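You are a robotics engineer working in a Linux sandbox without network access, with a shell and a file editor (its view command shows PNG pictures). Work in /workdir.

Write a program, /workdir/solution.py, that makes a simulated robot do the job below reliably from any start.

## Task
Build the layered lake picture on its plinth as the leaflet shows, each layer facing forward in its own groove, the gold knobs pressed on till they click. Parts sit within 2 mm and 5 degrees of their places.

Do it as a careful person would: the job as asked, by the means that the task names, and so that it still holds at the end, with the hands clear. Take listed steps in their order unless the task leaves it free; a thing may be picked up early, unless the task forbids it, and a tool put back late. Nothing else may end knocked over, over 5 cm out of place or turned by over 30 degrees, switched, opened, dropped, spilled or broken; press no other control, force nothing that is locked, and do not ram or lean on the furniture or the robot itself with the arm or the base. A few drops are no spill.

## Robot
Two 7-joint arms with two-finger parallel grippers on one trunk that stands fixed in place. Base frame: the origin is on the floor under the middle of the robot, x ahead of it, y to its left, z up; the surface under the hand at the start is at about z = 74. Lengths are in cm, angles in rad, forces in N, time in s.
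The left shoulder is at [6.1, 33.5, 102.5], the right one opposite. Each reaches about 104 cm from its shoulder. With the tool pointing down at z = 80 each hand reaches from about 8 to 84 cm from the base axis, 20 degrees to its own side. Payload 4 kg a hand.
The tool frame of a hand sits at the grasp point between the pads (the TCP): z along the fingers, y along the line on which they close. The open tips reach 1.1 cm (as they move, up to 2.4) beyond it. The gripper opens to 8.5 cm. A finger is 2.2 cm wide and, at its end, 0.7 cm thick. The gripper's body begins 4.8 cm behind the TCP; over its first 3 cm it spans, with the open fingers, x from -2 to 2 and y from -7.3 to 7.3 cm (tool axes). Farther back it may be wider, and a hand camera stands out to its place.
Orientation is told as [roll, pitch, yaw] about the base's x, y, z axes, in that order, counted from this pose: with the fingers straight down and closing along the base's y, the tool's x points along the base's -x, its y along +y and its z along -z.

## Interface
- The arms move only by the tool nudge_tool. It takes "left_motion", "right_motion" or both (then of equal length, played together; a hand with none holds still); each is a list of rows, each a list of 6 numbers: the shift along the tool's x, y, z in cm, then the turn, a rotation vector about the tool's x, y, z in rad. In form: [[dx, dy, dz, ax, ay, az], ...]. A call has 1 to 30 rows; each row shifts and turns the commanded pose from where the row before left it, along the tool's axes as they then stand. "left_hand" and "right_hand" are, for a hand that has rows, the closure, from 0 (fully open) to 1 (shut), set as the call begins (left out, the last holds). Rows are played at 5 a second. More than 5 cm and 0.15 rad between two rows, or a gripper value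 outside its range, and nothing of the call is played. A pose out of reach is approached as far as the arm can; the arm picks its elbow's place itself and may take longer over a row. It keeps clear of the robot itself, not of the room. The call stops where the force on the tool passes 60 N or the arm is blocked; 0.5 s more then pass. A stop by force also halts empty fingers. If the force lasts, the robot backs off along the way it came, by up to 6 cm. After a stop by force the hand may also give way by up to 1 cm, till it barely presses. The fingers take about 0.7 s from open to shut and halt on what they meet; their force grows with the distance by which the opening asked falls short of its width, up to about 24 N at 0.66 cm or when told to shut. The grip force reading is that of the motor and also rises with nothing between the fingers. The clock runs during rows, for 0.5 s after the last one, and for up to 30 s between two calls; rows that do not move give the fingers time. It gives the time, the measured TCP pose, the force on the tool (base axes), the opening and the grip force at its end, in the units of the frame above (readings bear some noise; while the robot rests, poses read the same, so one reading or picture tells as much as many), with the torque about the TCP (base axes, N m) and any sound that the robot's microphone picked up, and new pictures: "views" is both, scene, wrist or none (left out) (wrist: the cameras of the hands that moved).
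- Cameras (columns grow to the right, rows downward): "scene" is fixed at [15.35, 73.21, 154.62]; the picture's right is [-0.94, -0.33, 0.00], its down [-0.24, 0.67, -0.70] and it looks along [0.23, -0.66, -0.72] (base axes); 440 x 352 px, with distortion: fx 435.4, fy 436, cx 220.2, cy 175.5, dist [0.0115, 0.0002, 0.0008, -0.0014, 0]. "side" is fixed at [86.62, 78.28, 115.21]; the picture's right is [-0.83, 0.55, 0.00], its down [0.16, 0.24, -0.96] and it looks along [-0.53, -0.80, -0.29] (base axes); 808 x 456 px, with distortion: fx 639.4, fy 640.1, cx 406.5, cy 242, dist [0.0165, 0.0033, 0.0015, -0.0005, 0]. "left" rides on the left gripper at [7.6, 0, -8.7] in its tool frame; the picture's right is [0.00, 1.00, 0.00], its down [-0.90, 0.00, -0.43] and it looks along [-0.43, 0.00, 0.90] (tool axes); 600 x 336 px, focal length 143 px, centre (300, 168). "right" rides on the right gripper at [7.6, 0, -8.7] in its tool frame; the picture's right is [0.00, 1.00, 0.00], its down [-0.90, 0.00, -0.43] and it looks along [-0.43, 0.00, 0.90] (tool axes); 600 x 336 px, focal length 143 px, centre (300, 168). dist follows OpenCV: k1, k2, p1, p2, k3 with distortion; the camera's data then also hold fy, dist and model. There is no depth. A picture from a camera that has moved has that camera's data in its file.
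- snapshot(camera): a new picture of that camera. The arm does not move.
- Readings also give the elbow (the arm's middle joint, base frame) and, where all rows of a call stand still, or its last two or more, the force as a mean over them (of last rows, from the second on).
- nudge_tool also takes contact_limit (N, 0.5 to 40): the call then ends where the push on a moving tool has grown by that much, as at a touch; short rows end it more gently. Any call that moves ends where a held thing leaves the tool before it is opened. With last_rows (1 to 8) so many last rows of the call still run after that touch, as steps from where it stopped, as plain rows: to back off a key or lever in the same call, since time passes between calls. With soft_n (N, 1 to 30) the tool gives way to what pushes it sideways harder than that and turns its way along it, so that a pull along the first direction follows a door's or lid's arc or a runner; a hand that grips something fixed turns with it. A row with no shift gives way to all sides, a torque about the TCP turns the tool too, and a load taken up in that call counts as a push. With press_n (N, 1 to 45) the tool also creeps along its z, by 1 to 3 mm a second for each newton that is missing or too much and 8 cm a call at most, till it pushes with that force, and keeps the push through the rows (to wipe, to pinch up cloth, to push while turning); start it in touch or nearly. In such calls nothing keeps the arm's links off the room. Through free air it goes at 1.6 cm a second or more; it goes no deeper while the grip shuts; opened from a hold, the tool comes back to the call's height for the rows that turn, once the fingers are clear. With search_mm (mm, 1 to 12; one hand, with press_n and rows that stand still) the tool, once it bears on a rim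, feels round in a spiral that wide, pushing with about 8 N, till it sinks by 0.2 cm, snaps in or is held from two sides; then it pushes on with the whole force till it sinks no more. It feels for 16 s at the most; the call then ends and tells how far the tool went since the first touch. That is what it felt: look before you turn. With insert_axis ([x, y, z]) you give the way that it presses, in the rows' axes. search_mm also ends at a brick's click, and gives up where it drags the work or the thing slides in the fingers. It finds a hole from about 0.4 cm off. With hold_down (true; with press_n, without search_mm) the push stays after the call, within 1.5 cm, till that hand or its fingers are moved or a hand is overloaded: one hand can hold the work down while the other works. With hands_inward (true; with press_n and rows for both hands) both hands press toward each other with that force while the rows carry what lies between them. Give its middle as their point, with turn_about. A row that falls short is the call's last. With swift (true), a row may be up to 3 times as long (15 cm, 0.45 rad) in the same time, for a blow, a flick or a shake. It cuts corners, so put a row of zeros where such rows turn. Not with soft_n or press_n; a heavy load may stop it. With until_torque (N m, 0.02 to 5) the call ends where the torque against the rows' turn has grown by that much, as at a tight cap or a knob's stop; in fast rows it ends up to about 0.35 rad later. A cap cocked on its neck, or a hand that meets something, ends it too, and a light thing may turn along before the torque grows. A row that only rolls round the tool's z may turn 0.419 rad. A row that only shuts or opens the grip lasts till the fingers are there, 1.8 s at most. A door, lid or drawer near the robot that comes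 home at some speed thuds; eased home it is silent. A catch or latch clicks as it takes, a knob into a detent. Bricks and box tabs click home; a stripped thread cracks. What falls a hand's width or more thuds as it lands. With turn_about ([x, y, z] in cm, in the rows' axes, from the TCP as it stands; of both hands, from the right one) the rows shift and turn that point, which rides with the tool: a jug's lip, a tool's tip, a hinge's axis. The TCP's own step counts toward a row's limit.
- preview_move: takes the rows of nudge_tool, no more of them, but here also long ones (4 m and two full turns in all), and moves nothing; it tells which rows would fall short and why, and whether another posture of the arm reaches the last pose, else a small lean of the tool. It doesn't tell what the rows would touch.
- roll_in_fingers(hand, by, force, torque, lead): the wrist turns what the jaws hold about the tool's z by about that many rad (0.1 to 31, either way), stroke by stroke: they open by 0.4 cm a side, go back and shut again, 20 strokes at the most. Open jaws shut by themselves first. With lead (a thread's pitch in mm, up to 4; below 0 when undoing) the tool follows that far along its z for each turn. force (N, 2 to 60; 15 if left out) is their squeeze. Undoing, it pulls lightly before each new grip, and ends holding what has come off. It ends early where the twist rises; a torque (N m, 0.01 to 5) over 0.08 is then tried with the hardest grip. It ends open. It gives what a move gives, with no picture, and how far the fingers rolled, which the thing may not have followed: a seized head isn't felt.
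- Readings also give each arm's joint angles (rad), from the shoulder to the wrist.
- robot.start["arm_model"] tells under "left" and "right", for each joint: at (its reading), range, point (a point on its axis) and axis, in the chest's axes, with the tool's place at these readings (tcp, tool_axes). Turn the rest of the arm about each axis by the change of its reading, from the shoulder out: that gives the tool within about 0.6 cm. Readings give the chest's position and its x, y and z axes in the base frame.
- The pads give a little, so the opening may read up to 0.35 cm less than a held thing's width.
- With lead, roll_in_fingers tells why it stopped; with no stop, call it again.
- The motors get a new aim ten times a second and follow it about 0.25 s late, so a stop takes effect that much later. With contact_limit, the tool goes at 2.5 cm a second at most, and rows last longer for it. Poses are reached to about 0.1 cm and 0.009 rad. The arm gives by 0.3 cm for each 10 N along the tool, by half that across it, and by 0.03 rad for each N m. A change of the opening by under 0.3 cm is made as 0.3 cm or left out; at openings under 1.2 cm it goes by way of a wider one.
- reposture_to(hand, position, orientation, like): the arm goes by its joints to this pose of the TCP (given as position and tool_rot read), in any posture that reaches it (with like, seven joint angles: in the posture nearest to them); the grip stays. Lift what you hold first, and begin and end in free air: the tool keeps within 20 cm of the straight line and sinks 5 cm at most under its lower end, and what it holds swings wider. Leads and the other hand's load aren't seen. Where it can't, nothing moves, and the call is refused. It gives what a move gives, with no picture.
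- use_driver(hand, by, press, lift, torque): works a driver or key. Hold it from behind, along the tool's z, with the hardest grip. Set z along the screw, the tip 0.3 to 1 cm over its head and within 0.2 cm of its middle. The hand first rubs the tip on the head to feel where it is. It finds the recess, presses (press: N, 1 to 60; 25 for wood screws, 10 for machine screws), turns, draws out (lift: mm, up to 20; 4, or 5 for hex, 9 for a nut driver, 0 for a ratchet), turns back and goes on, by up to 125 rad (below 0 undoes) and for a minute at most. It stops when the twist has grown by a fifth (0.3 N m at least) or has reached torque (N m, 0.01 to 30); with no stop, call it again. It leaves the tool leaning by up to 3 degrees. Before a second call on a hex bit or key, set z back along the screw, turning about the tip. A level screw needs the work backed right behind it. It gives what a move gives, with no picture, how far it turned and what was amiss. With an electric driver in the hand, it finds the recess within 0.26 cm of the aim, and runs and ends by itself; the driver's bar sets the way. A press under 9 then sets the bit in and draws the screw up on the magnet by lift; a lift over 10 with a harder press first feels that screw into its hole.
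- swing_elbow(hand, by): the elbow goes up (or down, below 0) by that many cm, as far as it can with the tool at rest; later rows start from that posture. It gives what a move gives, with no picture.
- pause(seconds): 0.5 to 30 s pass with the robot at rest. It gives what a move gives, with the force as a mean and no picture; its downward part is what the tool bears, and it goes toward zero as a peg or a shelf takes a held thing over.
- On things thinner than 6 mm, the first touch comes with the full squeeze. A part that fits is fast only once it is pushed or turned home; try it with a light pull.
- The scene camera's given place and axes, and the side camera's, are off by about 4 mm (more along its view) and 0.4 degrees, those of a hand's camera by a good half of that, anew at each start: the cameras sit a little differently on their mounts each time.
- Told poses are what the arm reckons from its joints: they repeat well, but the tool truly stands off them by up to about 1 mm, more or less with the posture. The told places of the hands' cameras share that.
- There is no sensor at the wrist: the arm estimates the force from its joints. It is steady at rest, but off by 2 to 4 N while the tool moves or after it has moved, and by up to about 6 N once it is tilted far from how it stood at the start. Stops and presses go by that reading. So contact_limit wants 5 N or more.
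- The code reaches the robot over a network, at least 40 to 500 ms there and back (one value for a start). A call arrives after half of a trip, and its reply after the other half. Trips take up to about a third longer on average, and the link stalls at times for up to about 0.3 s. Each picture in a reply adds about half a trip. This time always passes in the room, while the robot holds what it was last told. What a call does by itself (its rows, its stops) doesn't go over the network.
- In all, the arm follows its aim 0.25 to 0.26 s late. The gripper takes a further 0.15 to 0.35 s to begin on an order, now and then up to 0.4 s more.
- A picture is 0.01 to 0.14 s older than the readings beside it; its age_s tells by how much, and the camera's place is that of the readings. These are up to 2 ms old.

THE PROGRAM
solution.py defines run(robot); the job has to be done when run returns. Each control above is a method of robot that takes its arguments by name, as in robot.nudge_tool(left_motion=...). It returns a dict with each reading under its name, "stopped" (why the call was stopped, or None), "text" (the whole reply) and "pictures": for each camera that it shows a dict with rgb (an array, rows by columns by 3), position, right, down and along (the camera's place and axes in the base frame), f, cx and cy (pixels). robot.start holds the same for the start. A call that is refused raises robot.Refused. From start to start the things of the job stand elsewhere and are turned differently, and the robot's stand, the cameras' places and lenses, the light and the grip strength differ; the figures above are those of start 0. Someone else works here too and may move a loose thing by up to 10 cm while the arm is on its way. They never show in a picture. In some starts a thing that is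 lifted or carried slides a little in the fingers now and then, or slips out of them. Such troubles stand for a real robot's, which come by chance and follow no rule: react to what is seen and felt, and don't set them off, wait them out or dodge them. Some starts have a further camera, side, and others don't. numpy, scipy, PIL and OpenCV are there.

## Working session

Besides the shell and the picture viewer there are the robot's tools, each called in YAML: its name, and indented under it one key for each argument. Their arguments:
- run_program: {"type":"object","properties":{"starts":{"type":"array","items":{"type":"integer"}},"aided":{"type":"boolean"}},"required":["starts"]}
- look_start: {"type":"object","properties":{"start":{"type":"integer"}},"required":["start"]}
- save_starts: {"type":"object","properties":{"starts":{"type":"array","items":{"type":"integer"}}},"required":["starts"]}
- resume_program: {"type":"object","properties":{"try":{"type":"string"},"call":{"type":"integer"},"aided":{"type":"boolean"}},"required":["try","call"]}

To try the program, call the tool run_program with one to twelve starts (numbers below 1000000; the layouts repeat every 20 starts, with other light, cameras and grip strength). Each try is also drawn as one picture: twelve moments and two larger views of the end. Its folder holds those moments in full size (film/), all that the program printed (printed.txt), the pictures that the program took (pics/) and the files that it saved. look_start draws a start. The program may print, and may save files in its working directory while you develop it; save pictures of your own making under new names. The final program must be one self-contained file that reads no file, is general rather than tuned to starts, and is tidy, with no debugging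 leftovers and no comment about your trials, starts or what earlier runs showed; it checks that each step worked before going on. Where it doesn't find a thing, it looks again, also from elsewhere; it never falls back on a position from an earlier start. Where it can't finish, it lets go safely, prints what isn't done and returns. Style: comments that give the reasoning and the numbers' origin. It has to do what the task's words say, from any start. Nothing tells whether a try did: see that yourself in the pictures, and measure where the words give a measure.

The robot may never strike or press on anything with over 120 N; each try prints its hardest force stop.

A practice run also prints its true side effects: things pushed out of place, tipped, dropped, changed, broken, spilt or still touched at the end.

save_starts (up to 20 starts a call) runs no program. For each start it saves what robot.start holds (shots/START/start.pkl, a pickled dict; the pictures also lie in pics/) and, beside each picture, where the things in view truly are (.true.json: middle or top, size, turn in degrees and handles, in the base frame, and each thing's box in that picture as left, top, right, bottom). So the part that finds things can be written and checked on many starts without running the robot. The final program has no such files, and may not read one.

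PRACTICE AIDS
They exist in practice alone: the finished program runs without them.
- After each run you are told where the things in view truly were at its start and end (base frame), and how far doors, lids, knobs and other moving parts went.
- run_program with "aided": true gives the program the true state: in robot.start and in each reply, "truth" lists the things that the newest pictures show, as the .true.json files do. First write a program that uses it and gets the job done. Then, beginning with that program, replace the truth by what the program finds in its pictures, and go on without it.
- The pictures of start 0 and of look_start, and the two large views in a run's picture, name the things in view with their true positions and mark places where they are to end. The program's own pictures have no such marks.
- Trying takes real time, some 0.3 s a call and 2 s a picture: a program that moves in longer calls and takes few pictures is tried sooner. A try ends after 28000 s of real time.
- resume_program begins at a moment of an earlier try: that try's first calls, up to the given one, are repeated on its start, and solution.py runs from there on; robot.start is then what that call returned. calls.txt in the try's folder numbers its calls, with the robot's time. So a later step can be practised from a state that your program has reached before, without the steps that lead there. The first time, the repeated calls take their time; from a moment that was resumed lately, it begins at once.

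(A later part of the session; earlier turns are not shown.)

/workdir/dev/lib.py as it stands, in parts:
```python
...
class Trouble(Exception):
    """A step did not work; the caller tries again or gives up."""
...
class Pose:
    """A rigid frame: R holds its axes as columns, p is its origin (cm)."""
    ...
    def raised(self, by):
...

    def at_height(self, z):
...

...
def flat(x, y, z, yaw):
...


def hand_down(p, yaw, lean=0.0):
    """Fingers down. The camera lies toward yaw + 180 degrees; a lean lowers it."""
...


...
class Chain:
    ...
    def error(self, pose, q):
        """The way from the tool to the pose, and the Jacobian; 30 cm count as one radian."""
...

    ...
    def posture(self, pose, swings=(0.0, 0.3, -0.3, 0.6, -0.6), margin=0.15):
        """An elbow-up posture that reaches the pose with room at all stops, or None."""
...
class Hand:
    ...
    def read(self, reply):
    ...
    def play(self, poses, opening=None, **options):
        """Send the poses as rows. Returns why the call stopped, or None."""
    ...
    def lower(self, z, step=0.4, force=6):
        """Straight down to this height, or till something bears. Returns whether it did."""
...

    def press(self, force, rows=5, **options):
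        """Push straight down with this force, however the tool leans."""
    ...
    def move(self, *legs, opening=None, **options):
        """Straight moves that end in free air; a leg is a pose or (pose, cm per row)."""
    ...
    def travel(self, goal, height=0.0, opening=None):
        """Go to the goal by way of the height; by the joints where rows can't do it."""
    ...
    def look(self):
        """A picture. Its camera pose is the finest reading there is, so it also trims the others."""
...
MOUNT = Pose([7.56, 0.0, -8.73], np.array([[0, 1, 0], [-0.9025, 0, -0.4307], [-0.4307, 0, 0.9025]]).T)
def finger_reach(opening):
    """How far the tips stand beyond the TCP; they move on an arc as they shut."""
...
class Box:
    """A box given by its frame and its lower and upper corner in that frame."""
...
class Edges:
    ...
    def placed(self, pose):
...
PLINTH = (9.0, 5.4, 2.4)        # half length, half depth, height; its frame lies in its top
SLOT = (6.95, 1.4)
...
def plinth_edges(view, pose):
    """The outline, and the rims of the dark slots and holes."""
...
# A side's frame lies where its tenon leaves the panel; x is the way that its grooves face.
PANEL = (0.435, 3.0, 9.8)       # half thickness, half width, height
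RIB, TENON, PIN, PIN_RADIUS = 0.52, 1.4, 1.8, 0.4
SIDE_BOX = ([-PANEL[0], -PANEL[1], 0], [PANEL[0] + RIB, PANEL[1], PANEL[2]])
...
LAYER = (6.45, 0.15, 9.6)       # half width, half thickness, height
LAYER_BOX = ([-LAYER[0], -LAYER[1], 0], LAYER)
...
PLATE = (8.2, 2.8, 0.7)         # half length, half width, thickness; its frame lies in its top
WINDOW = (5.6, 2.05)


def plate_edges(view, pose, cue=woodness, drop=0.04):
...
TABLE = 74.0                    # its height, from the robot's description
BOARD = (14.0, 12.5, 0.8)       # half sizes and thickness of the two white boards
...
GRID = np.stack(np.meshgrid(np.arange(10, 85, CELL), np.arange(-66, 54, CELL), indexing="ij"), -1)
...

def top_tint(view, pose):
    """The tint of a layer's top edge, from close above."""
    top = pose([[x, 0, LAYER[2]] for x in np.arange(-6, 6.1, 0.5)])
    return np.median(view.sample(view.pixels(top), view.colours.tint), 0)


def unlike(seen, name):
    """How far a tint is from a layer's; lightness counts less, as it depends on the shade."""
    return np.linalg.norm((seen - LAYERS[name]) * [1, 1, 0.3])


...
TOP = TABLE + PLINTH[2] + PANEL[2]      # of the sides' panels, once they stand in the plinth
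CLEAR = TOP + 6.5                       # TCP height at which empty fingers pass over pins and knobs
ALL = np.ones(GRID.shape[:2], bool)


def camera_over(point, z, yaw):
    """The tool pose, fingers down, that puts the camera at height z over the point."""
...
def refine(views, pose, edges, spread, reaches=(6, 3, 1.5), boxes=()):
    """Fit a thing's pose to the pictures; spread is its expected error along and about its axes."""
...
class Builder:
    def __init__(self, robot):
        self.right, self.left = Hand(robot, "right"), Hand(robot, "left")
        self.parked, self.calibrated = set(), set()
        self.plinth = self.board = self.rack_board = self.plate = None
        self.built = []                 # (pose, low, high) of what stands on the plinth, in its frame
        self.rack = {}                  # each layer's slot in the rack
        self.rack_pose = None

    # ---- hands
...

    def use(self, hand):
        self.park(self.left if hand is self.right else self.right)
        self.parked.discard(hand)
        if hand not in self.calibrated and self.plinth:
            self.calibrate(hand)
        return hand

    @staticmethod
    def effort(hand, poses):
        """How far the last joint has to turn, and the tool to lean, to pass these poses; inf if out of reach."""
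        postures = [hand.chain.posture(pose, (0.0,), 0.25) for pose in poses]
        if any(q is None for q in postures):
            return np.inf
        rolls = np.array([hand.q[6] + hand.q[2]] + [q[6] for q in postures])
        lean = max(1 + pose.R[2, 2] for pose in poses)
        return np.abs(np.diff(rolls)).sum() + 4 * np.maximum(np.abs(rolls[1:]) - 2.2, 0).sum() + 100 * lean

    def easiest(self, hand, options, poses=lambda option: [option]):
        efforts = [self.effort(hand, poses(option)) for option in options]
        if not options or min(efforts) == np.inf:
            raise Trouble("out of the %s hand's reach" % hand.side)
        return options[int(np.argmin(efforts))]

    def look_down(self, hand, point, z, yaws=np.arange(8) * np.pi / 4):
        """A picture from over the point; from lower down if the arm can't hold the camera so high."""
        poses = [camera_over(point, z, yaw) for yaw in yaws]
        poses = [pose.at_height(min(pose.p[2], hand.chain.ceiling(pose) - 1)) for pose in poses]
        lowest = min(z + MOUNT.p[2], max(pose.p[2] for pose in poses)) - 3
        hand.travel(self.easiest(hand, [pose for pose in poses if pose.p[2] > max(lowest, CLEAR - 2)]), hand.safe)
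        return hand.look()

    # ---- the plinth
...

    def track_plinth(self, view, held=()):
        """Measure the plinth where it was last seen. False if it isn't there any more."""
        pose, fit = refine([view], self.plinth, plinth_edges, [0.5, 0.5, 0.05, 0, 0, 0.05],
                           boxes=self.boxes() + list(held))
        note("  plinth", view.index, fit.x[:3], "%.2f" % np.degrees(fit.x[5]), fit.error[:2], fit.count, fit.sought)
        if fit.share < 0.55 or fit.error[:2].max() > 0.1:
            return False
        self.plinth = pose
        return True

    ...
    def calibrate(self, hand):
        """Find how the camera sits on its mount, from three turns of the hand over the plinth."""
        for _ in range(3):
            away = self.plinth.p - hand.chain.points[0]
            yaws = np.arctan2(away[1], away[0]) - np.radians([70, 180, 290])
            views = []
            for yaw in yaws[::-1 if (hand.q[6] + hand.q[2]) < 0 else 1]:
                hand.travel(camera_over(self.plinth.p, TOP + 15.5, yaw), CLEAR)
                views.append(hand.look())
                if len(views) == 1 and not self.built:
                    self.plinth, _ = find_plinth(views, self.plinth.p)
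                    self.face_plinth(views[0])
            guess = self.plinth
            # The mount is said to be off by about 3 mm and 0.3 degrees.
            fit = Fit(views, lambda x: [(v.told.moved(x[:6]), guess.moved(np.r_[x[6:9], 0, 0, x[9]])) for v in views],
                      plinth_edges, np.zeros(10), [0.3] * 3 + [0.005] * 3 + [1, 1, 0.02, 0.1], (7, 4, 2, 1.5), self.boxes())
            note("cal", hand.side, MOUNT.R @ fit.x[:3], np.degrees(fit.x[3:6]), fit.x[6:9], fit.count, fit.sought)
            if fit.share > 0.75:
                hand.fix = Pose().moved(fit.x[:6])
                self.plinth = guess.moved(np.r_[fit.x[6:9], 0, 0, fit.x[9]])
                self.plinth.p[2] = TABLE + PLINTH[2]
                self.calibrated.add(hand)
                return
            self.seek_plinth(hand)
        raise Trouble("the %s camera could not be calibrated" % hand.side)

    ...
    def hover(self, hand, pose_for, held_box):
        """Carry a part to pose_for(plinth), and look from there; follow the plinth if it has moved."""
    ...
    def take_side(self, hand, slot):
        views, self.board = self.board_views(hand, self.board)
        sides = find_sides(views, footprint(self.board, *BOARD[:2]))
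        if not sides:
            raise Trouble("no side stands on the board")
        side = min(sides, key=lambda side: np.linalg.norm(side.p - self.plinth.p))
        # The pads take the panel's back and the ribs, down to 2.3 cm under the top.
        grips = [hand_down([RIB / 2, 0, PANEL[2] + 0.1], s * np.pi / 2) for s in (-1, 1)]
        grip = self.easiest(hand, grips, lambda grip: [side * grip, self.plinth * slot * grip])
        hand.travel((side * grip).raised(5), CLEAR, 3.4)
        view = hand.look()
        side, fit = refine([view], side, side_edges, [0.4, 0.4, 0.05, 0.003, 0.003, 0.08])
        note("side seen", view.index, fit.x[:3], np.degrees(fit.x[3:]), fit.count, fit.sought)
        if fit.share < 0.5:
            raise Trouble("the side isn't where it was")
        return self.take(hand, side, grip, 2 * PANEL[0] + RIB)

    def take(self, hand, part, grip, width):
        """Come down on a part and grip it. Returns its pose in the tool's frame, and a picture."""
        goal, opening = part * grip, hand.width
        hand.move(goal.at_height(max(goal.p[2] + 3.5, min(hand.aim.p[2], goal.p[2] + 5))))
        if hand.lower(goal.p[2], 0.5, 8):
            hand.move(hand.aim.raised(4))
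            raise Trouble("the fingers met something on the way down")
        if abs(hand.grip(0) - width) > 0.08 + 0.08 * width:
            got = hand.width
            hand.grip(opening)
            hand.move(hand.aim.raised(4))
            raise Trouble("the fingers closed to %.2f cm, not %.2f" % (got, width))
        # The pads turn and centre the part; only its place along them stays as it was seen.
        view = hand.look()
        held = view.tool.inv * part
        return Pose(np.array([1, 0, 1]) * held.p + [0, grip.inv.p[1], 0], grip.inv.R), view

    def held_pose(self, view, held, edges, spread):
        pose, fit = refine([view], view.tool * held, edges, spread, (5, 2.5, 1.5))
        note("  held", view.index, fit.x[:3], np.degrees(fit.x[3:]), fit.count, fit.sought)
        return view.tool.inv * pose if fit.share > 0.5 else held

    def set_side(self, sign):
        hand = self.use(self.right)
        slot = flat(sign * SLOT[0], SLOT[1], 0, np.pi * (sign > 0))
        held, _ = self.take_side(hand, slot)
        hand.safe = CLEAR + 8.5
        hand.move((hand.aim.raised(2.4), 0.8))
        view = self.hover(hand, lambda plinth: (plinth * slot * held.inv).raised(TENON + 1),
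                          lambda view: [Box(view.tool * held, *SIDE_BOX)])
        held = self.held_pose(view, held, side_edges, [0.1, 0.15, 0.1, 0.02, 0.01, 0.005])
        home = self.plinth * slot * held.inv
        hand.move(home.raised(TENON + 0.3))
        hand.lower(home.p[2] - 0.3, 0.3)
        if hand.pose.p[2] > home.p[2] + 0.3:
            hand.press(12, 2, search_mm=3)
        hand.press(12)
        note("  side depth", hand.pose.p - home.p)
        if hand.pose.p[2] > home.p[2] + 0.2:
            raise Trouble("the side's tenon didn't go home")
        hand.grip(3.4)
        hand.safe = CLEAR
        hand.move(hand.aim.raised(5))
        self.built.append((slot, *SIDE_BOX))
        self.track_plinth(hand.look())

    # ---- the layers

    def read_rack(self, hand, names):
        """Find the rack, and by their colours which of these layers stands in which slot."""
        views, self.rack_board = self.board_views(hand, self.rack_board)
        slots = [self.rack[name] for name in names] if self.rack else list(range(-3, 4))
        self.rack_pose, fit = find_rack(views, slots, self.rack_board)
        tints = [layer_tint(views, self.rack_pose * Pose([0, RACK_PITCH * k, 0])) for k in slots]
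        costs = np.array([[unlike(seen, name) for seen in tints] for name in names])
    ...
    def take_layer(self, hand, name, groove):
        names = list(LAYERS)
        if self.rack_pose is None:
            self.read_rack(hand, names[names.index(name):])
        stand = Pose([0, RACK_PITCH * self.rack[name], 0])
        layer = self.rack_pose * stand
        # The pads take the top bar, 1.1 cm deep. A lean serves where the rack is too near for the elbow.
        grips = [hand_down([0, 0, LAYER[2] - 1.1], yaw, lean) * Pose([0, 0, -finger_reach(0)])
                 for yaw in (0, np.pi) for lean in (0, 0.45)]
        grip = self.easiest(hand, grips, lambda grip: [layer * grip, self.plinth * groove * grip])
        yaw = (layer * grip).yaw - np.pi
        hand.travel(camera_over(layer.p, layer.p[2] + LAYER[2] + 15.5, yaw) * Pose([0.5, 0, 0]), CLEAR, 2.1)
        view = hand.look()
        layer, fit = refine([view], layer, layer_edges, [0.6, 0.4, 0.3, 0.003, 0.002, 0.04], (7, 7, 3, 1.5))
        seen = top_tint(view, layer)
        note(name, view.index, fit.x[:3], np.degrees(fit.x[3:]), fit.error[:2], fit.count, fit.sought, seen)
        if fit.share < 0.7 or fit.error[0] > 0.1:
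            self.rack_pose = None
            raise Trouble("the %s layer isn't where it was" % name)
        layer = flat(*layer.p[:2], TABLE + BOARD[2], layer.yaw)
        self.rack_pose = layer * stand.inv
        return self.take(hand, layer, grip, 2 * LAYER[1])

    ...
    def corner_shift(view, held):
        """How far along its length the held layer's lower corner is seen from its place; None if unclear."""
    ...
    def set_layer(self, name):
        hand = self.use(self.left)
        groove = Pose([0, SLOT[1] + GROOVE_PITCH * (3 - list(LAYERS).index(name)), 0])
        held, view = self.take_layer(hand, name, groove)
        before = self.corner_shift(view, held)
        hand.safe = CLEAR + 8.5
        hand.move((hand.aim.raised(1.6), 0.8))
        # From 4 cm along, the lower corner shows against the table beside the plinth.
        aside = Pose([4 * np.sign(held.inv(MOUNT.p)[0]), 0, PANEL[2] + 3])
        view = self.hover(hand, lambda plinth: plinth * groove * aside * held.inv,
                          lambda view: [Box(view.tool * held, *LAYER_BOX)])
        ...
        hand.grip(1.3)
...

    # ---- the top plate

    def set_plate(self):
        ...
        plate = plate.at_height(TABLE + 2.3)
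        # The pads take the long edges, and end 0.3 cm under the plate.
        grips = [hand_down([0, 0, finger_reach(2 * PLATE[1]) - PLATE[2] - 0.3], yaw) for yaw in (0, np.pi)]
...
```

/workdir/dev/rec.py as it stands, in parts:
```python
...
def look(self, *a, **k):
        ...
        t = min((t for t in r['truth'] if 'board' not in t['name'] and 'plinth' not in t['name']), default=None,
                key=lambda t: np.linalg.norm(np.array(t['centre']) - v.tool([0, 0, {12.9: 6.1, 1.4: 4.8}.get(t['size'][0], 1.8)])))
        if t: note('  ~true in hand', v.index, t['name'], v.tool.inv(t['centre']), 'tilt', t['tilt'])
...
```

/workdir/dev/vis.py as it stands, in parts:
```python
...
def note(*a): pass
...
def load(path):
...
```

View /workdir/v/a.png

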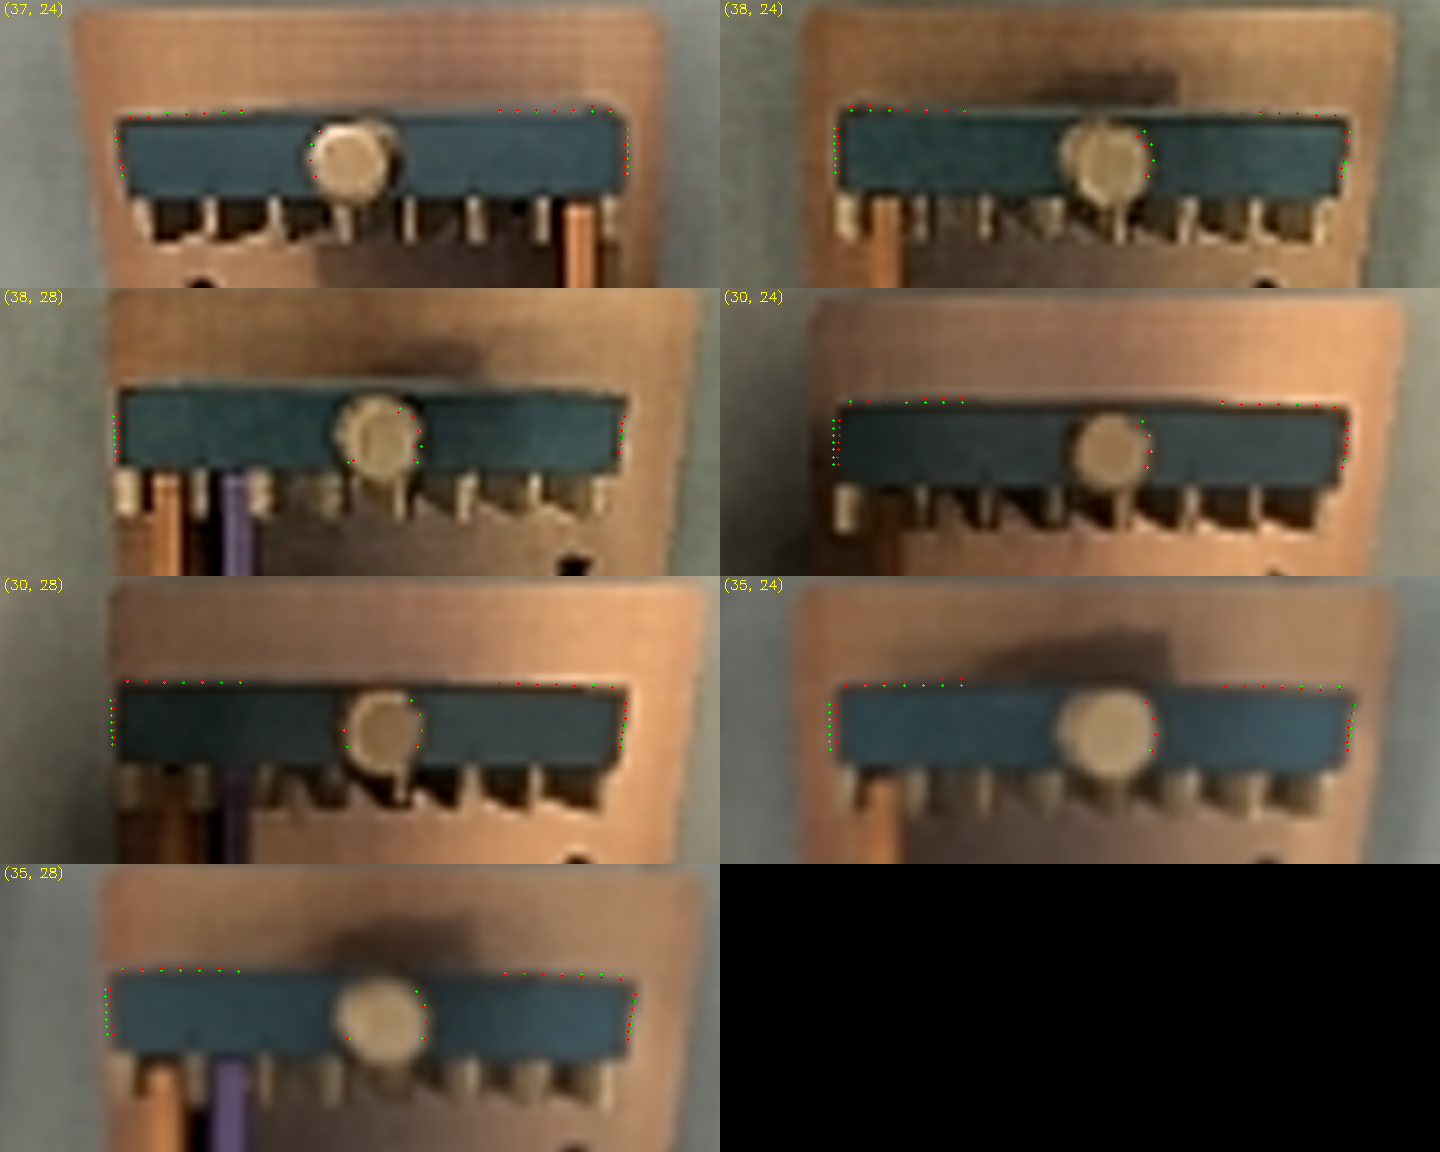

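```bash
cd /workdir && python3 - <<'E'
p='src/e_plan.py'; s=open(p).read()
a=s.index("def top_tint"); b=s.index("def unlike(")
s=s[:a]+s[b:]
open(p,'w').write(s)
p='src/d_models.py'; s=open(p).read()
s=s.replace("PANEL = (0.435, 3.0, 9.8) ","PANEL = (0.435, 2.97, 9.8)")
s=s.replace('''WINDOW = (5.6, 2.05)
''','''WINDOW = (5.6, 2.05)
PLATE_BOX = ([-PLATE[0], -PLATE[1], -PLATE[2]], [PLATE[0], PLATE[1], 0])
''')
s+='''

def fitted_plate_edges(view, pose):
    """On the frame the plate stands out against table and layers, though not against the plinth."""
    return plate_edges(view, pose, any_change, 0.12)
'''
open(p,'w').write(s)

p='src/m_builder.py'; s=open(p).read()
s=s.replace('''        self.built = []                 # (pose, low, high) of what stands on the plinth, in its frame
''','''        self.built = []                 # (pose, low, high) of what stands on the plinth, in its frame
        self.marks = []                 # (pose, edges) of those things that help to measure it
        self.trim = {}                  # the shift that let the last layer in, for each way of holding it
''')
a=s.index("    @staticmethod\n    def effort"); b=s.index("    def look_down")
s=s[:a]+'''    @staticmethod
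    def effort(hand, poses):
        """How far the last joint has to turn, and the tool to lean, to pass these poses; inf if out of reach."""
        postures = [hand.chain.posture(pose, margin=0.25) for pose in poses]
        if any(q is None for q in postures):
            return np.inf
        rolls = np.array([hand.q[6] + hand.q[2]] + [q[6] for q in postures])
        awkward = 4 * np.maximum(np.abs(rolls[1:]) - 2.2, 0).sum() + 30 * any(q[2] for q in postures)
        return np.abs(np.diff(rolls)).sum() + awkward + 100 * max(1 + pose.R[2, 2] for pose in poses)

    def easiest(self, hand, options, poses=lambda option: [option], extra=0.0):
        efforts = np.array([self.effort(hand, poses(option)) for option in options]) + extra
        if not options or efforts.min() == np.inf:
            raise Trouble("out of the %s hand's reach" % hand.side)
        return options[int(efforts.argmin())]

'''+s[b:]
s=s.replace('''    def track_plinth(self, view, held=()):
        """Measure the plinth where it was last seen. False if it isn't there any more."""
        pose, fit = refine([view], self.plinth, plinth_edges,''','''    def edges(self, view, pose):
        return plinth_edges(view, pose) + [e.placed(place) for place, more in self.marks for e in more(view, pose * place)]

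    def track_plinth(self, view, held=()):
        """Measure the plinth where it was last seen. False if it isn't there any more."""
        pose, fit = refine([view], self.plinth, self.edges,''')
s=s.replace("                      plinth_edges, np.zeros(10)","                      self.edges, np.zeros(10)")
s=s.replace('''        self.plinth = pose
        return True''','''        self.plinth = pose.at_height(TABLE + PLINTH[2])
        return True''')

a=s.index("        # The pads take the panel's back"); b=s.index("    def take(self")
s=s[:a]+'''        # The pads take the panel's back and the ribs, or, where the wrist can't turn so, its narrow ends.
        grips = [hand_down([RIB / 2, 0, PANEL[2] - 3.0 + finger_reach(width)], yaw) for yaw, width in SIDE_GRIPS]
        grip = self.easiest(hand, grips, lambda grip: [side * grip, self.plinth * slot * grip], np.array([0, 0, 15, 15]))
        width = SIDE_GRIPS[grips.index(grip)][1]
        end_on = self.easiest(hand, grips[:2], lambda look: [side * look, side * grip])
        for _ in range(3):
            hand.travel((side * end_on).raised(6), CLEAR, min(width + 2, 7.4))
            view = hand.look()
            side, fit = refine([view], side, side_edges, [0.4, 0.4, 0.05, 0.003, 0.003, 0.08])
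            note("side seen", view.index, fit.x[:3], np.degrees(fit.x[3:]), fit.count, fit.sought)
            if fit.share < 0.5:
                break
            if fit.share > 0.75:
                return self.take(hand, side, grip, width)
        raise Trouble("the side isn't where it was")

'''+s[b:]
s=s.replace('''ALL = np.ones(GRID.shape[:2], bool)
''','''SIDE_GRIPS = [(np.pi / 2, 1.4), (-np.pi / 2, 1.4), (0, 6.0), (np.pi, 6.0)]      # the tool's yaw, the width
''')
s=s.replace('''        hand.move(goal.at_height(max(goal.p[2] + 3.5, min(hand.aim.p[2], goal.p[2] + 5))))
''','''        hand.travel(goal.raised(np.clip(hand.aim.p[2] - goal.p[2], 3.5, 6)), hand.aim.p[2])
''')
s=s.replace("refine([view], view.tool * held, edges, spread, (5, 2.5, 1.5))","refine([view], view.tool * held, edges, spread, (7, 4, 2, 1.5))")
a=s.index("    def set_side("); b=s.index("    # ---- the layers")
s=s[:a]+'''    def set_side(self, sign):
        hand = self.use(self.right)
        slot = flat(sign * SLOT[0], SLOT[1], 0, np.pi * (sign > 0))
        held, _ = self.take_side(hand, slot)
        width = hand.width
        # In the pads a side can slide down, and swing about the line on which they close.
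        closing = np.abs(held.R[1])
        loose = np.r_[[0.15, 0.15, 0.8] * (1 - 0.5 * closing), 0.005 + 0.02 * closing]
        hand.safe = CLEAR + 8.5
        hand.move((hand.aim.raised(2.4), 0.8))
        view = self.hover(hand, lambda plinth: (plinth * slot * held.inv).raised(TENON + 2.5),
                          lambda view: [Box(view.tool * held, *SIDE_BOX)])
        held = self.held_pose(view, held, side_edges, loose)
        home = self.plinth * slot * held.inv
        hand.move(home.raised(TENON + 0.6))
        hand.lower(home.p[2] - 0.3, 0.3)
        if hand.pose.p[2] > home.p[2] + 0.7:
            hand.press(12, 2, search_mm=3)
        hand.press(12)
        view = hand.look()
        height = (view.tool * self.held_pose(view, held, side_edges, loose)).p[2] - self.plinth.p[2]
        note("  side depth", hand.pose.p - home.p, height)
        if height > TENON / 2:
            raise Trouble("the side's tenon didn't go home")
        hand.grip(min(width + 2, 7.4))
        hand.safe = CLEAR
        hand.move(hand.aim.raised(6))
        self.built.append((slot, *SIDE_BOX))
        self.marks.append((slot, top_edges))
        self.track_plinth(hand.look())

'''+s[b:]
a=s.index("        # The pads take the top bar"); b=s.index("    @staticmethod\n    def corner_shift")
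s=s[:a]+'''        # The top bar sits deep in the pads. A lean serves where the rack is too near for the elbow.
        grips = [hand_down([0, 0, LAYER[2] - depth], yaw, lean) * Pose([0, 0, -finger_reach(0)])
                 for yaw in (0, np.pi) for lean, depth in ((0, 2.8), (0.45, 2.1))]
        grip = self.easiest(hand, grips, lambda grip: [layer * grip, self.plinth * groove * grip])
        for _ in range(3):
            over = camera_over(layer.p, layer.p[2] + LAYER[2] + 15.5, (layer * grip).yaw - np.pi)
            hand.travel(over * Pose([0.3, 0, 0]), hand.aim.p[2] if _ else CLEAR, 1.7)
            view = hand.look()
            layer, fit = refine([view], layer, layer_edges, [0.6, 0.4, 0.3, 0.003, 0.002, 0.04], (7, 7, 3, 1.5))
            layer = flat(*layer.p[:2], TABLE + BOARD[2], layer.yaw)
            note(name, view.index, fit.x[:3], np.degrees(fit.x[3:]), fit.error[:2], fit.count, fit.sought)
            if fit.share < 0.5:
                break
            if fit.share > 0.8 and fit.error[0] < 0.06:
                self.rack_pose = layer * stand.inv
                return self.take(hand, layer, grip, 2 * LAYER[1])
        self.rack_pose = None
        raise Trouble("the %s layer isn't where it was" % name)

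'''+s[b:]
a=s.index("        # From 4 cm along"); b=s.index("    # ---- the top plate")
s=s[:a]+'''        # From behind the plinth, the lower corner shows against the table and the frame is in sight.
        view = self.hover(hand, lambda plinth: plinth * Pose([0, 7.5, PANEL[2] + 3.5]) * held.inv,
                          lambda view: [Box(view.tool * held, *LAYER_BOX)])
        after = self.corner_shift(view, held)
        note("  corner", before, after)
        if before is not None and after is not None and abs(after - before) > 0.15:
            held = held * Pose([after - before, 0, 0])
        self.slide_in(hand, self.plinth * groove, held, name)
        hand.safe = CLEAR
        self.built.append((groove, *LAYER_BOX))
        hand.move(hand.aim.raised(4))
        self.track_plinth(hand.look())

    def slide_in(self, hand, seat, held, name):
        """Lower a layer into its grooves; where it lands on a side, try a little further along or across."""
        way = held.R[0, 0] > 0
        # The fingers are thicker than the gap to the last layer, so they stop just over its top.
        tips = (seat * held.inv)([[-1.1, 0, finger_reach(0)], [1.1, 0, finger_reach(0)]])[:, 2].min()
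        hand.move((seat * held.inv).raised(PANEL[2] + 3.5))
        for shift in [(0, 0), (0.13, 0), (-0.13, 0), (0.26, 0), (-0.26, 0), (0, 0.2), (0, -0.2),
                      (0.15, 0.2), (-0.15, -0.2), (0.15, -0.2), (-0.15, 0.2), (0.4, 0), (-0.4, 0)]:
            shift = self.trim.get(way, 0) + np.r_[shift, 0]
            home = seat * Pose(shift) * held.inv
            hand.move(home.at_height(hand.aim.p[2]))
            if not hand.lower(home.p[2] + PANEL[2] - 0.6, 0.3, 5) and not hand.lower(home.p[2] + TOP + 0.1 - tips, 0.5, 8):
                self.trim[way] = shift / 2
                break
            note("  blocked", shift, hand.pose.p - home.p, hand.reply[hand.side + "_moment"])
            hand.move(hand.aim.at_height(max(hand.pose.p[2], home.p[2] + PANEL[2]) + 0.5))
        else:
            raise Trouble("the %s layer doesn't slide in" % name)
        hand.play([hand.aim] * 2, 1.3)
        # If the shutting fingers meet nothing, the layer has run down to its seat; else they push it there.
        if hand.grip(0) > 0.12:
            over = hand.aim
            hand.grip(1.3)
            hand.move(over.raised(4))
            hand.grip(0)
            if hand.lower(over.p[2] - 0.2, 0.4, 12) and hand.pose.p[2] > over.p[2]:
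                raise Trouble("the %s layer sticks in its grooves" % name)

'''+s[b:]
a=s.index("        # The pads take the long edges")
s=s[:a]+'''        # The pads take the long edges, and end 0.6 cm under the plate. It fits either way round.
        grips = [hand_down([0, 0, finger_reach(2 * PLATE[1]) - PLATE[2] - 0.6], yaw) for yaw in (0, np.pi)]
        ways = [(grip, seat * flat(0, 0, 0, yaw)) for grip in grips for yaw in (0, np.pi)]
        grip, seat = self.easiest(hand, ways, lambda way: [plate * way[0], self.plinth * way[1] * way[0]])
        hand.travel(plate * grip * Pose([-MOUNT.p[0] + 1, 0, -10]), CLEAR, 6.9)
        view = hand.look()
        plate, fit = refine([view], plate, plate_edges, [0.5, 0.5, 0.3, 0, 0, 0.05])
        note("plate", view.index, plate.p, fit.x[:3], np.degrees(fit.x[3:]), fit.count, fit.sought)
        if fit.share < 0.6:
            raise Trouble("the top plate isn't where it was")
        held, _ = self.take(hand, plate, grip, 2 * PLATE[1])
        hand.safe = CLEAR + 1
        hand.move((hand.aim.raised(1.6), 0.8))
        # The plate would hide the frame, so the camera looks from in front of its middle.
        aside = Pose([-(seat * held.inv)(MOUNT.p)[0], -8, PIN + 4])
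        view = self.hover(hand, lambda plinth: plinth * aside * seat * held.inv,
                          lambda view: [Box(view.tool * held, *PLATE_BOX)])
        held = self.held_pose(view, held, held_plate_edges, [0.2, 0.1, 0.5, 0.01, 0.04, 0.01])
        home = self.plinth * seat * held.inv
        hand.move(home.raised(PIN + 4), home.raised(PIN + 0.5))
        hand.look()
        hand.lower(home.p[2] - 0.3, 0.3)
        note("  plate depth", hand.pose.p - home.p)
        if hand.pose.p[2] > home.p[2] + 0.5:
            hand.look()
            hand.press(12, 2, search_mm=3)
        hand.press(10)
        note("  plate depth", hand.pose.p - home.p)
        hand.look()
        if hand.pose.p[2] > home.p[2] + 0.4:
            raise Trouble("the top plate didn't go down over the pins")
        hand.grip(6.9)
        hand.safe = CLEAR
        hand.move(hand.aim.raised(6))
        self.built.append((seat, *PLATE_BOX))
        self.marks = [(seat, fitted_plate_edges)]
        self.track_plinth(hand.look())
'''
open(p,'w').write(s)
E
sh dev/mk.sh; sed -i 's/{12.9: 6.1, 1.4: 4.8}/{12.9: 4.4, 1.4: 4.1}/' dev/rec.py; cat dev/lib.py dev/rec.py dev/e5.py > solution.py; python3 -m pyflakes solution.py 2>&1 | head; python3 - <<'E'
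exec(open('/workdir/dev/vis.py').read())
class R: start=pickle.load(open('/workdir/shots/4/start.pkl','rb'))
b=Builder(R); b.plinth=flat(42.7,-3.2,76.4,np.radians(119)); side=flat(46.4,-28.7,76.4,np.radians(-91)); slot=flat(-6.95,1.4,0,0)
t=time.time()
for yaw,w in SIDE_GRIPS:
    g=hand_down([.26,0,9],yaw); print(b.effort(b.right,[side*g,b.plinth*slot*g]),[b.right.chain.posture(p,margin=.25) for p in (side*g,b.plinth*slot*g)])
print(time.time()-t)
E
```

```text
python3.13: No module named pyflakes
35.15031303814658 [array([-0.32,  0.57, -0.6 ,  1.91,  0.44,  0.8 ,  2.61]), array([ 0.54,  0.56,  0.  ,  1.77, -0.  ,  0.81, -0.03])]
36.783325934355396 [array([ 0.1 ,  0.48,  0.  ,  1.93, -0.  ,  0.73, -0.11]), array([ 0.94,  0.61,  0.6 ,  1.79, -0.44,  0.88, -2.77])]
3.324679652757769 [array([ 0.1 ,  0.48,  0.  ,  1.93, -0.  ,  0.73,  1.46]), array([ 0.54,  0.56,  0.  ,  1.77, -0.  ,  0.81, -1.6 ])]
6.629487681405019 [array([ 0.1 ,  0.48,  0.  ,  1.93, -0.  ,  0.73, -1.68]), array([ 0.54,  0.56,  0.  ,  1.77, -0.  ,  0.81,  1.54])]
0.06701135635375977
```

run_program:
  starts: [22,33,24,37,46,55,58]
  aided: true

```text
start 22: the program ran to its end; ended at 117 s after 52 calls; force stops 0; side effects: sb side1 is still touched; picture: runs/012_start22/film.png
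truly, at the start (base frame, cm): picture plinth middle [39.2, 2.7, 75.2], turned 52.0 degrees; grooved frame side middle [51.5, -16.3, 81.5], turned -90.0 degrees; grooved frame side middle [51.5, -23.3, 81.5], turned -90.0 degrees; window mount middle [34.7, 27.9, 79.6], turned -88.0 degrees; reeds layer middle [42.3, 28.2, 79.6], turned -88.0 degrees; boat layer middle [49.9, 28.5, 79.6], turned -88.0 degrees; lake layer middle [30.9, 27.8, 79.6], turned -88.0 degrees; pines layer middle [53.7, 28.7, 79.6], turned -88.0 degrees; mountain layer middle [38.5, 28.1, 79.6], turned -88.0 degrees; sky layer middle [46.1, 28.4, 79.6], turned -88.0 degrees; open top plate middle [44.0, -31.3, 75.9], turned 0.0 degrees; pegged paper rose middle [32.3, -30.6, 76.1], turned 161.0 degrees; pegged paper rose middle [40.3, -16.8, 76.4], turned 44.0 degrees; gold knob middle [27.4, -25.5, 74.9], turned -102.0 degrees; gold knob middle [36.2, -9.6, 74.9], turned 178.0 degrees; picture layer board middle [42.3, 28.2, 75.0], turned -88.0 degrees
truly, at the end (base frame, cm): picture plinth middle [39.3, 2.6, 75.2], turned 52.0 degrees; grooved frame side middle [42.3, 8.8, 81.5], turned -127.0 degrees; grooved frame side middle [34.3, -2.3, 88.0], turned 53.0 degrees; window mount middle [34.7, 27.9, 79.6], turned -88.0 degrees; reeds layer middle [42.3, 28.2, 79.6], turned -88.0 degrees; boat layer middle [49.9, 28.5, 79.6], turned -88.0 degrees; lake layer middle [30.9, 27.8, 79.6], turned -88.0 degrees; pines layer middle [53.7, 28.7, 79.6], turned -88.0 degrees; mountain layer middle [38.5, 28.1, 79.6], turned -88.0 degrees; sky layer middle [46.1, 28.4, 79.6], turned -88.0 degrees; open top plate middle [44.0, -31.3, 75.9], turned 0.0 degrees; pegged paper rose middle [32.3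, -30.6, 76.1], turned 161.0 degrees; pegged paper rose middle [40.3, -16.8, 76.4], turned 44.0 degrees; gold knob middle [27.4, -25.5, 74.9], turned -102.0 degrees; gold knob middle [36.2, -9.6, 74.9], turned 178.0 degrees; picture frame board middle [44.0, -23.5, 75.2], turned -90.0 degrees
!! set_side (-1,) the side's tenon didn't go home

start 33: the program ran to its end; ended at 400 s after 239 calls; force stops 0; side effects: none; picture: runs/012_start33/film.png
truly, at the start (base frame, cm): picture plinth middle [43.8, 8.6, 75.2], turned -26.0 degrees; grooved frame side middle [46.9, -10.5, 81.5], turned -86.0 degrees; grooved frame side middle [47.3, -17.5, 81.5], turned -86.0 degrees; window mount middle [31.4, 33.5, 79.6], turned -90.0 degrees; reeds layer middle [39.0, 33.5, 79.6], turned -90.0 degrees; boat layer middle [46.6, 33.5, 79.6], turned -90.0 degrees; lake layer middle [27.6, 33.5, 79.6], turned -90.0 degrees; pines layer middle [50.4, 33.5, 79.6], turned -90.0 degrees; mountain layer middle [35.2, 33.5, 79.6], turned -90.0 degrees; sky layer middle [42.8, 33.5, 79.6], turned -90.0 degrees; open top plate middle [40.4, -26.0, 75.9], turned 4.0 degrees; pegged paper rose middle [24.6, -17.7, 74.8], turned -106.0 degrees; pegged paper rose middle [41.1, -19.2, 76.1], turned -12.0 degrees; gold knob middle [31.6, -16.5, 75.8], turned 115.0 degrees; gold knob middle [22.9, -6.1, 74.9], turned 84.0 degrees; picture frame board middle [39.9, -18.2, 75.2], turned -86.0 degrees
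truly, at the end (base frame, cm): picture plinth middle [43.8, 8.7, 75.2], turned -26.0 degrees; grooved frame side middle [50.4, 7.0, 81.5], turned 154.0 degrees; grooved frame side middle [38.4, 12.9, 81.5], turned -26.0 degrees; window mount middle [43.3, 7.8, 81.2], turned -26.0 degrees; reeds layer middle [43.7, 8.5, 81.2], turned -26.0 degrees; boat layer middle [44.0, 9.2, 81.2], turned -26.0 degrees; lake layer middle [44.3, 9.9, 81.2], turned -26.0 degrees; pines layer middle [44.8, 10.7, 81.2], turned -26.0 degrees; mountain layer middle [45.1, 11.3, 81.2], turned -26.0 degrees; sky layer middle [45.4, 12.1, 81.2], turned -26.0 degrees; open top plate middle [44.5, 9.9, 86.5], turned -26.0 degrees; pegged paper rose middle [24.6, -17.8, 74.8], turned -107.0 degrees; pegged paper rose middle [41.1, -19.2, 76.1], turned -12.0 degrees; gold knob middle [31.6, -16.5, 75.8], turned 115.0 degrees; gold knob middle [22.9, -6.1, 74.9], turned 84.0 degrees; picture frame board middle [39.9, -18.2, 75.2], turned -86.0 degrees

start 24: the program ran to its end; ended at 456 s after 236 calls; force stops 0; side effects: none; picture: runs/012_start24/film.png
truly, at the start (base frame, cm): picture plinth middle [42.7, -3.2, 75.2], turned 119.0 degrees; grooved frame side middle [46.5, -22.0, 81.5], turned -91.0 degrees; grooved frame side middle [46.4, -29.0, 81.5], turned -91.0 degrees; window mount middle [31.4, 23.5, 79.6], turned -90.0 degrees; reeds layer middle [39.0, 23.5, 79.6], turned -90.0 degrees; boat layer middle [46.6, 23.5, 79.6], turned -90.0 degrees; lake layer middle [27.6, 23.5, 79.6], turned -90.0 degrees; pines layer middle [50.4, 23.5, 79.6], turned -90.0 degrees; mountain layer middle [35.2, 23.5, 79.6], turned -90.0 degrees; sky layer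 middle [42.8, 23.5, 79.6], turned -90.0 degrees; open top plate middle [38.8, -36.9, 75.9], turned -1.0 degrees; pegged paper rose middle [30.1, -19.9, 76.4], turned -35.0 degrees; pegged paper rose middle [40.1, -23.4, 76.1], turned 178.0 degrees; gold knob middle [26.5, -30.8, 75.8], turned 90.0 degrees; gold knob middle [29.0, -10.8, 75.0], turned 160.0 degrees; lake picture leaflet middle [67.5, -10.8, 87.3], turned -82.0 degrees
truly, at the end (base frame, cm): picture plinth middle [42.7, -3.2, 75.2], turned 119.0 degrees; grooved frame side middle [38.2, 2.0, 81.5], turned -60.0 degrees; grooved frame side middle [44.7, -9.7, 81.5], turned 119.0 degrees; window mount middle [43.5, -2.6, 81.2], turned 119.0 degrees; reeds layer middle [42.8, -3.0, 81.2], turned 119.0 degrees; boat layer middle [42.2, -3.5, 81.2], turned 120.0 degrees; lake layer middle [41.4, -3.8, 81.2], turned 120.0 degrees; pines layer middle [40.8, -4.3, 81.2], turned 120.0 degrees; mountain layer middle [40.0, -4.6, 81.2], turned 119.0 degrees; sky layer middle [39.4, -5.0, 81.2], turned 119.0 degrees; open top plate middle [41.4, -3.9, 86.5], turned 119.0 degrees; pegged paper rose middle [30.1, -19.8, 76.4], turned -35.0 degrees; pegged paper rose middle [37.2, -19.0, 75.6], turned -138.0 degrees; gold knob middle [26.5, -30.8, 75.8], turned 90.0 degrees; gold knob middle [29.0, -10.8, 75.0], turned 160.0 degrees; picture frame board middle [38.9, -29.2, 75.2], turned -91.0 degrees

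start 37: the program ran to its end; ended at 377 s after 240 calls; force stops 0; side effects: none; picture: runs/012_start37/film.png
truly, at the start (base frame, cm): picture plinth middle [42.6, 5.9, 75.2], turned -75.0 degrees; grooved frame side middle [45.1, -11.9, 81.5], turned -92.0 degrees; grooved frame side middle [44.8, -18.9, 81.5], turned -92.0 degrees; window mount middle [29.7, 32.7, 79.6], turned -95.0 degrees; reeds layer middle [37.2, 32.1, 79.6], turned -95.0 degrees; boat layer middle [44.8, 31.4, 79.6], turned -95.0 degrees; lake layer middle [25.9, 33.1, 79.6], turned -95.0 degrees; pines layer middle [48.6, 31.1, 79.6], turned -95.0 degrees; mountain layer middle [33.5, 32.4, 79.6], turned -95.0 degrees; sky layer middle [41.0, 31.7, 79.6], turned -95.0 degrees; open top plate middle [36.9, -26.6, 75.9], turned -2.0 degrees; pegged paper rose middle [31.2, -1.4, 75.3], turned 29.0 degrees; pegged paper rose middle [41.0, -8.0, 76.1], turned -83.0 degrees; gold knob middle [26.6, -20.9, 75.8], turned 178.0 degrees; gold knob middle [24.9, -9.7, 75.8], turned -20.0 degrees; picture frame board middle [37.3, -18.8, 75.2], turned -92.0 degrees
truly, at the end (base frame, cm): picture plinth middle [42.6, 5.9, 75.2], turned -75.0 degrees; grooved frame side middle [45.7, -0.2, 81.5], turned 105.0 degrees; grooved frame side middle [42.2, 12.7, 81.5], turned -75.0 degrees; window mount middle [41.6, 5.6, 81.2], turned -75.0 degrees; reeds layer middle [42.4, 5.8, 81.2], turned -74.0 degrees; boat layer middle [43.2, 6.1, 81.2], turned -74.0 degrees; lake layer middle [43.9, 6.3, 81.2], turned -74.0 degrees; pines layer middle [44.7, 6.5, 81.2], turned -75.0 degrees; mountain layer middle [45.5, 6.7, 81.2], turned -75.0 degrees; sky layer middle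 [46.3, 6.9, 81.2], turned -75.0 degrees; open top plate middle [44.0, 6.3, 86.5], turned 105.0 degrees; pegged paper rose middle [31.2, -1.4, 75.3], turned 29.0 degrees; pegged paper rose middle [41.0, -8.0, 76.1], turned -83.0 degrees; gold knob middle [26.6, -20.9, 75.8], turned 178.0 degrees; gold knob middle [24.9, -9.7, 75.8], turned -20.0 degrees; picture frame board middle [37.3, -18.8, 75.2], turned -92.0 degrees

start 46: the program ran to its end; ended at 357 s after 229 calls; force stops 0; side effects: none; picture: runs/012_start46/film.png
truly, at the start (base frame, cm): picture plinth middle [55.6, 3.3, 75.2], turned 14.0 degrees; grooved frame side middle [60.3, -16.5, 81.5], turned -91.0 degrees; grooved frame side middle [60.1, -23.5, 81.5], turned -91.0 degrees; window mount middle [44.2, 26.6, 79.6], turned -93.0 degrees; reeds layer middle [51.8, 26.3, 79.6], turned -93.0 degrees; boat layer middle [59.4, 25.9, 79.6], turned -93.0 degrees; lake layer middle [40.4, 26.8, 79.6], turned -93.0 degrees; pines layer middle [63.2, 25.7, 79.6], turned -93.0 degrees; mountain layer middle [48.0, 26.4, 79.6], turned -93.0 degrees; sky layer middle [55.6, 26.1, 79.6], turned -93.0 degrees; open top plate middle [52.4, -31.4, 75.9], turned -1.0 degrees; pegged paper rose middle [49.5, -9.8, 74.8], turned 55.0 degrees; pegged paper rose middle [39.2, -25.7, 76.1], turned 37.0 degrees; gold knob middle [56.9, -9.7, 74.9], turned 174.0 degrees; gold knob middle [44.3, -9.8, 74.9], turned -2.0 degrees; picture frame board middle [52.6, -23.6, 75.2], turned -91.0 degrees
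truly, at the end (base frame, cm): picture plinth middle [55.6, 3.3, 75.2], turned 14.0 degrees; grooved frame side middle [61.8, 6.3, 81.5], turned -166.0 degrees; grooved frame side middle [48.8, 3.1, 81.5], turned 14.0 degrees; window mount middle [55.9, 2.3, 81.2], turned 14.0 degrees; reeds layer middle [55.7, 3.1, 81.2], turned 14.0 degrees; boat layer middle [55.5, 3.9, 81.2], turned 14.0 degrees; lake layer middle [55.3, 4.7, 81.2], turned 14.0 degrees; pines layer middle [55.1, 5.5, 81.2], turned 14.0 degrees; mountain layer middle [54.9, 6.3, 81.2], turned 14.0 degrees; sky layer middle [54.7, 7.0, 81.2], turned 14.0 degrees; open top plate middle [55.4, 4.7, 86.6], turned 13.0 degrees; pegged paper rose middle [49.5, -9.8, 74.8], turned 55.0 degrees; pegged paper rose middle [39.2, -25.8, 76.1], turned 37.0 degrees; gold knob middle [56.9, -9.7, 74.9], turned 174.0 degrees; gold knob middle [44.3, -9.8, 74.9], turned -2.0 degrees; picture frame board middle [52.6, -23.6, 75.2], turned -91.0 degrees

start 55: the program ran to its end; ended at 380 s after 249 calls; force stops 0; side effects: none; picture: runs/012_start55/film.png
truly, at the start (base frame, cm): picture plinth middle [38.6, 9.6, 75.2], turned 9.0 degrees; grooved frame side middle [46.5, -11.3, 81.5], turned -90.0 degrees; grooved frame side middle [46.5, -18.3, 81.5], turned -90.0 degrees; window mount middle [30.8, 32.2, 79.6], turned -94.0 degrees; reeds layer middle [38.4, 31.7, 79.6], turned -94.0 degrees; boat layer middle [46.0, 31.1, 79.6], turned -94.0 degrees; lake layer middle [27.0, 32.5, 79.6], turned -94.0 degrees; pines layer middle [49.8, 30.9, 79.6], turned -94.0 degrees; mountain layer middle [34.6, 32.0, 79.6], turned -94.0 degrees; sky layer middle [42.2, 31.4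, 79.6], turned -94.0 degrees; open top plate middle [39.0, -26.3, 75.9], turned 0.0 degrees; pegged paper rose middle [38.9, -4.8, 74.8], turned -22.0 degrees; pegged paper rose middle [47.1, -1.3, 75.3], turned -146.0 degrees; gold knob middle [22.6, -10.1, 74.9], turned 88.0 degrees; gold knob middle [28.5, -8.1, 75.8], turned -158.0 degrees; picture frame board middle [39.0, -18.5, 75.2], turned -90.0 degrees
truly, at the end (base frame, cm): picture plinth middle [38.6, 9.5, 75.2], turned 9.0 degrees; grooved frame side middle [45.1, 12.0, 81.5], turned -171.0 degrees; grooved frame side middle [31.8, 9.8, 81.5], turned 9.0 degrees; window mount middle [38.9, 8.5, 81.2], turned 9.0 degrees; reeds layer middle [38.8, 9.3, 81.2], turned 9.0 degrees; boat layer middle [38.6, 10.1, 81.2], turned 9.0 degrees; lake layer middle [38.5, 10.9, 81.2], turned 9.0 degrees; pines layer middle [38.4, 11.7, 81.2], turned 9.0 degrees; mountain layer middle [38.3, 12.5, 81.2], turned 9.0 degrees; sky layer middle [38.1, 13.3, 81.2], turned 9.0 degrees; open top plate middle [38.5, 10.9, 86.5], turned 9.0 degrees; pegged paper rose middle [38.9, -4.8, 74.8], turned -22.0 degrees; pegged paper rose middle [47.1, -1.3, 75.3], turned -146.0 degrees; gold knob middle [22.6, -10.1, 74.9], turned 88.0 degrees; gold knob middle [28.5, -8.1, 75.8], turned -158.0 degrees; picture frame board middle [39.0, -18.5, 75.2], turned -90.0 degrees

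start 58: the program ran to its end; ended at 408 s after 229 calls; force stops 0; side effects: none; picture: runs/012_start58/film.png
truly, at the start (base frame, cm): picture plinth middle [48.6, -1.0, 75.2], turned 13.0 degrees; grooved frame side middle [56.5, -21.3, 81.5], turned -90.0 degrees; grooved frame side middle [56.5, -28.3, 81.5], turned -90.0 degrees; window mount middle [41.9, 21.4, 79.6], turned -86.0 degrees; reeds layer middle [49.5, 21.9, 79.6], turned -86.0 degrees; boat layer middle [57.0, 22.4, 79.6], turned -86.0 degrees; lake layer middle [38.1, 21.1, 79.6], turned -86.0 degrees; pines layer middle [60.8, 22.6, 79.6], turned -86.0 degrees; mountain layer middle [45.7, 21.6, 79.6], turned -86.0 degrees; sky layer middle [53.2, 22.1, 79.6], turned -86.0 degrees; open top plate middle [49.0, -36.3, 75.9], turned 0.0 degrees; pegged paper rose middle [47.2, -12.1, 75.3], turned -15.0 degrees; pegged paper rose middle [35.8, -35.2, 76.1], turned 10.0 degrees; gold knob middle [34.1, -26.8, 75.0], turned -112.0 degrees; gold knob middle [48.4, -27.7, 75.8], turned 93.0 degrees; picture layer board middle [49.5, 21.9, 75.0], turned -86.0 degrees
truly, at the end (base frame, cm): picture plinth middle [48.7, -1.1, 75.2], turned 13.0 degrees; grooved frame side middle [54.9, 1.8, 81.5], turned -167.0 degrees; grooved frame side middle [41.8, -1.3, 81.5], turned 13.0 degrees; window mount middle [49.0, -2.1, 81.2], turned 14.0 degrees; reeds layer middle [48.8, -1.3, 81.2], turned 14.0 degrees; boat layer middle [48.6, -0.5, 81.2], turned 14.0 degrees; lake layer middle [48.4, 0.3, 81.2], turned 14.0 degrees; pines layer middle [48.3, 1.1, 81.2], turned 14.0 degrees; mountain layer middle [48.1, 1.8, 81.2], turned 14.0 degrees; sky layer middle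 [47.9, 2.6, 81.2], turned 14.0 degrees; open top plate middle [48.4, 0.2, 86.6], turned 13.0 degrees; pegged paper rose middle [47.2, -12.1, 75.3], turned -15.0 degrees; pegged paper rose middle [35.8, -35.2, 76.1], turned 11.0 degrees; gold knob middle [34.1, -26.8, 75.0], turned -112.0 degrees; gold knob middle [48.4, -27.7, 75.8], turned 94.0 degrees; picture frame board middle [49.0, -28.5, 75.2], turned -90.0 degrees
```

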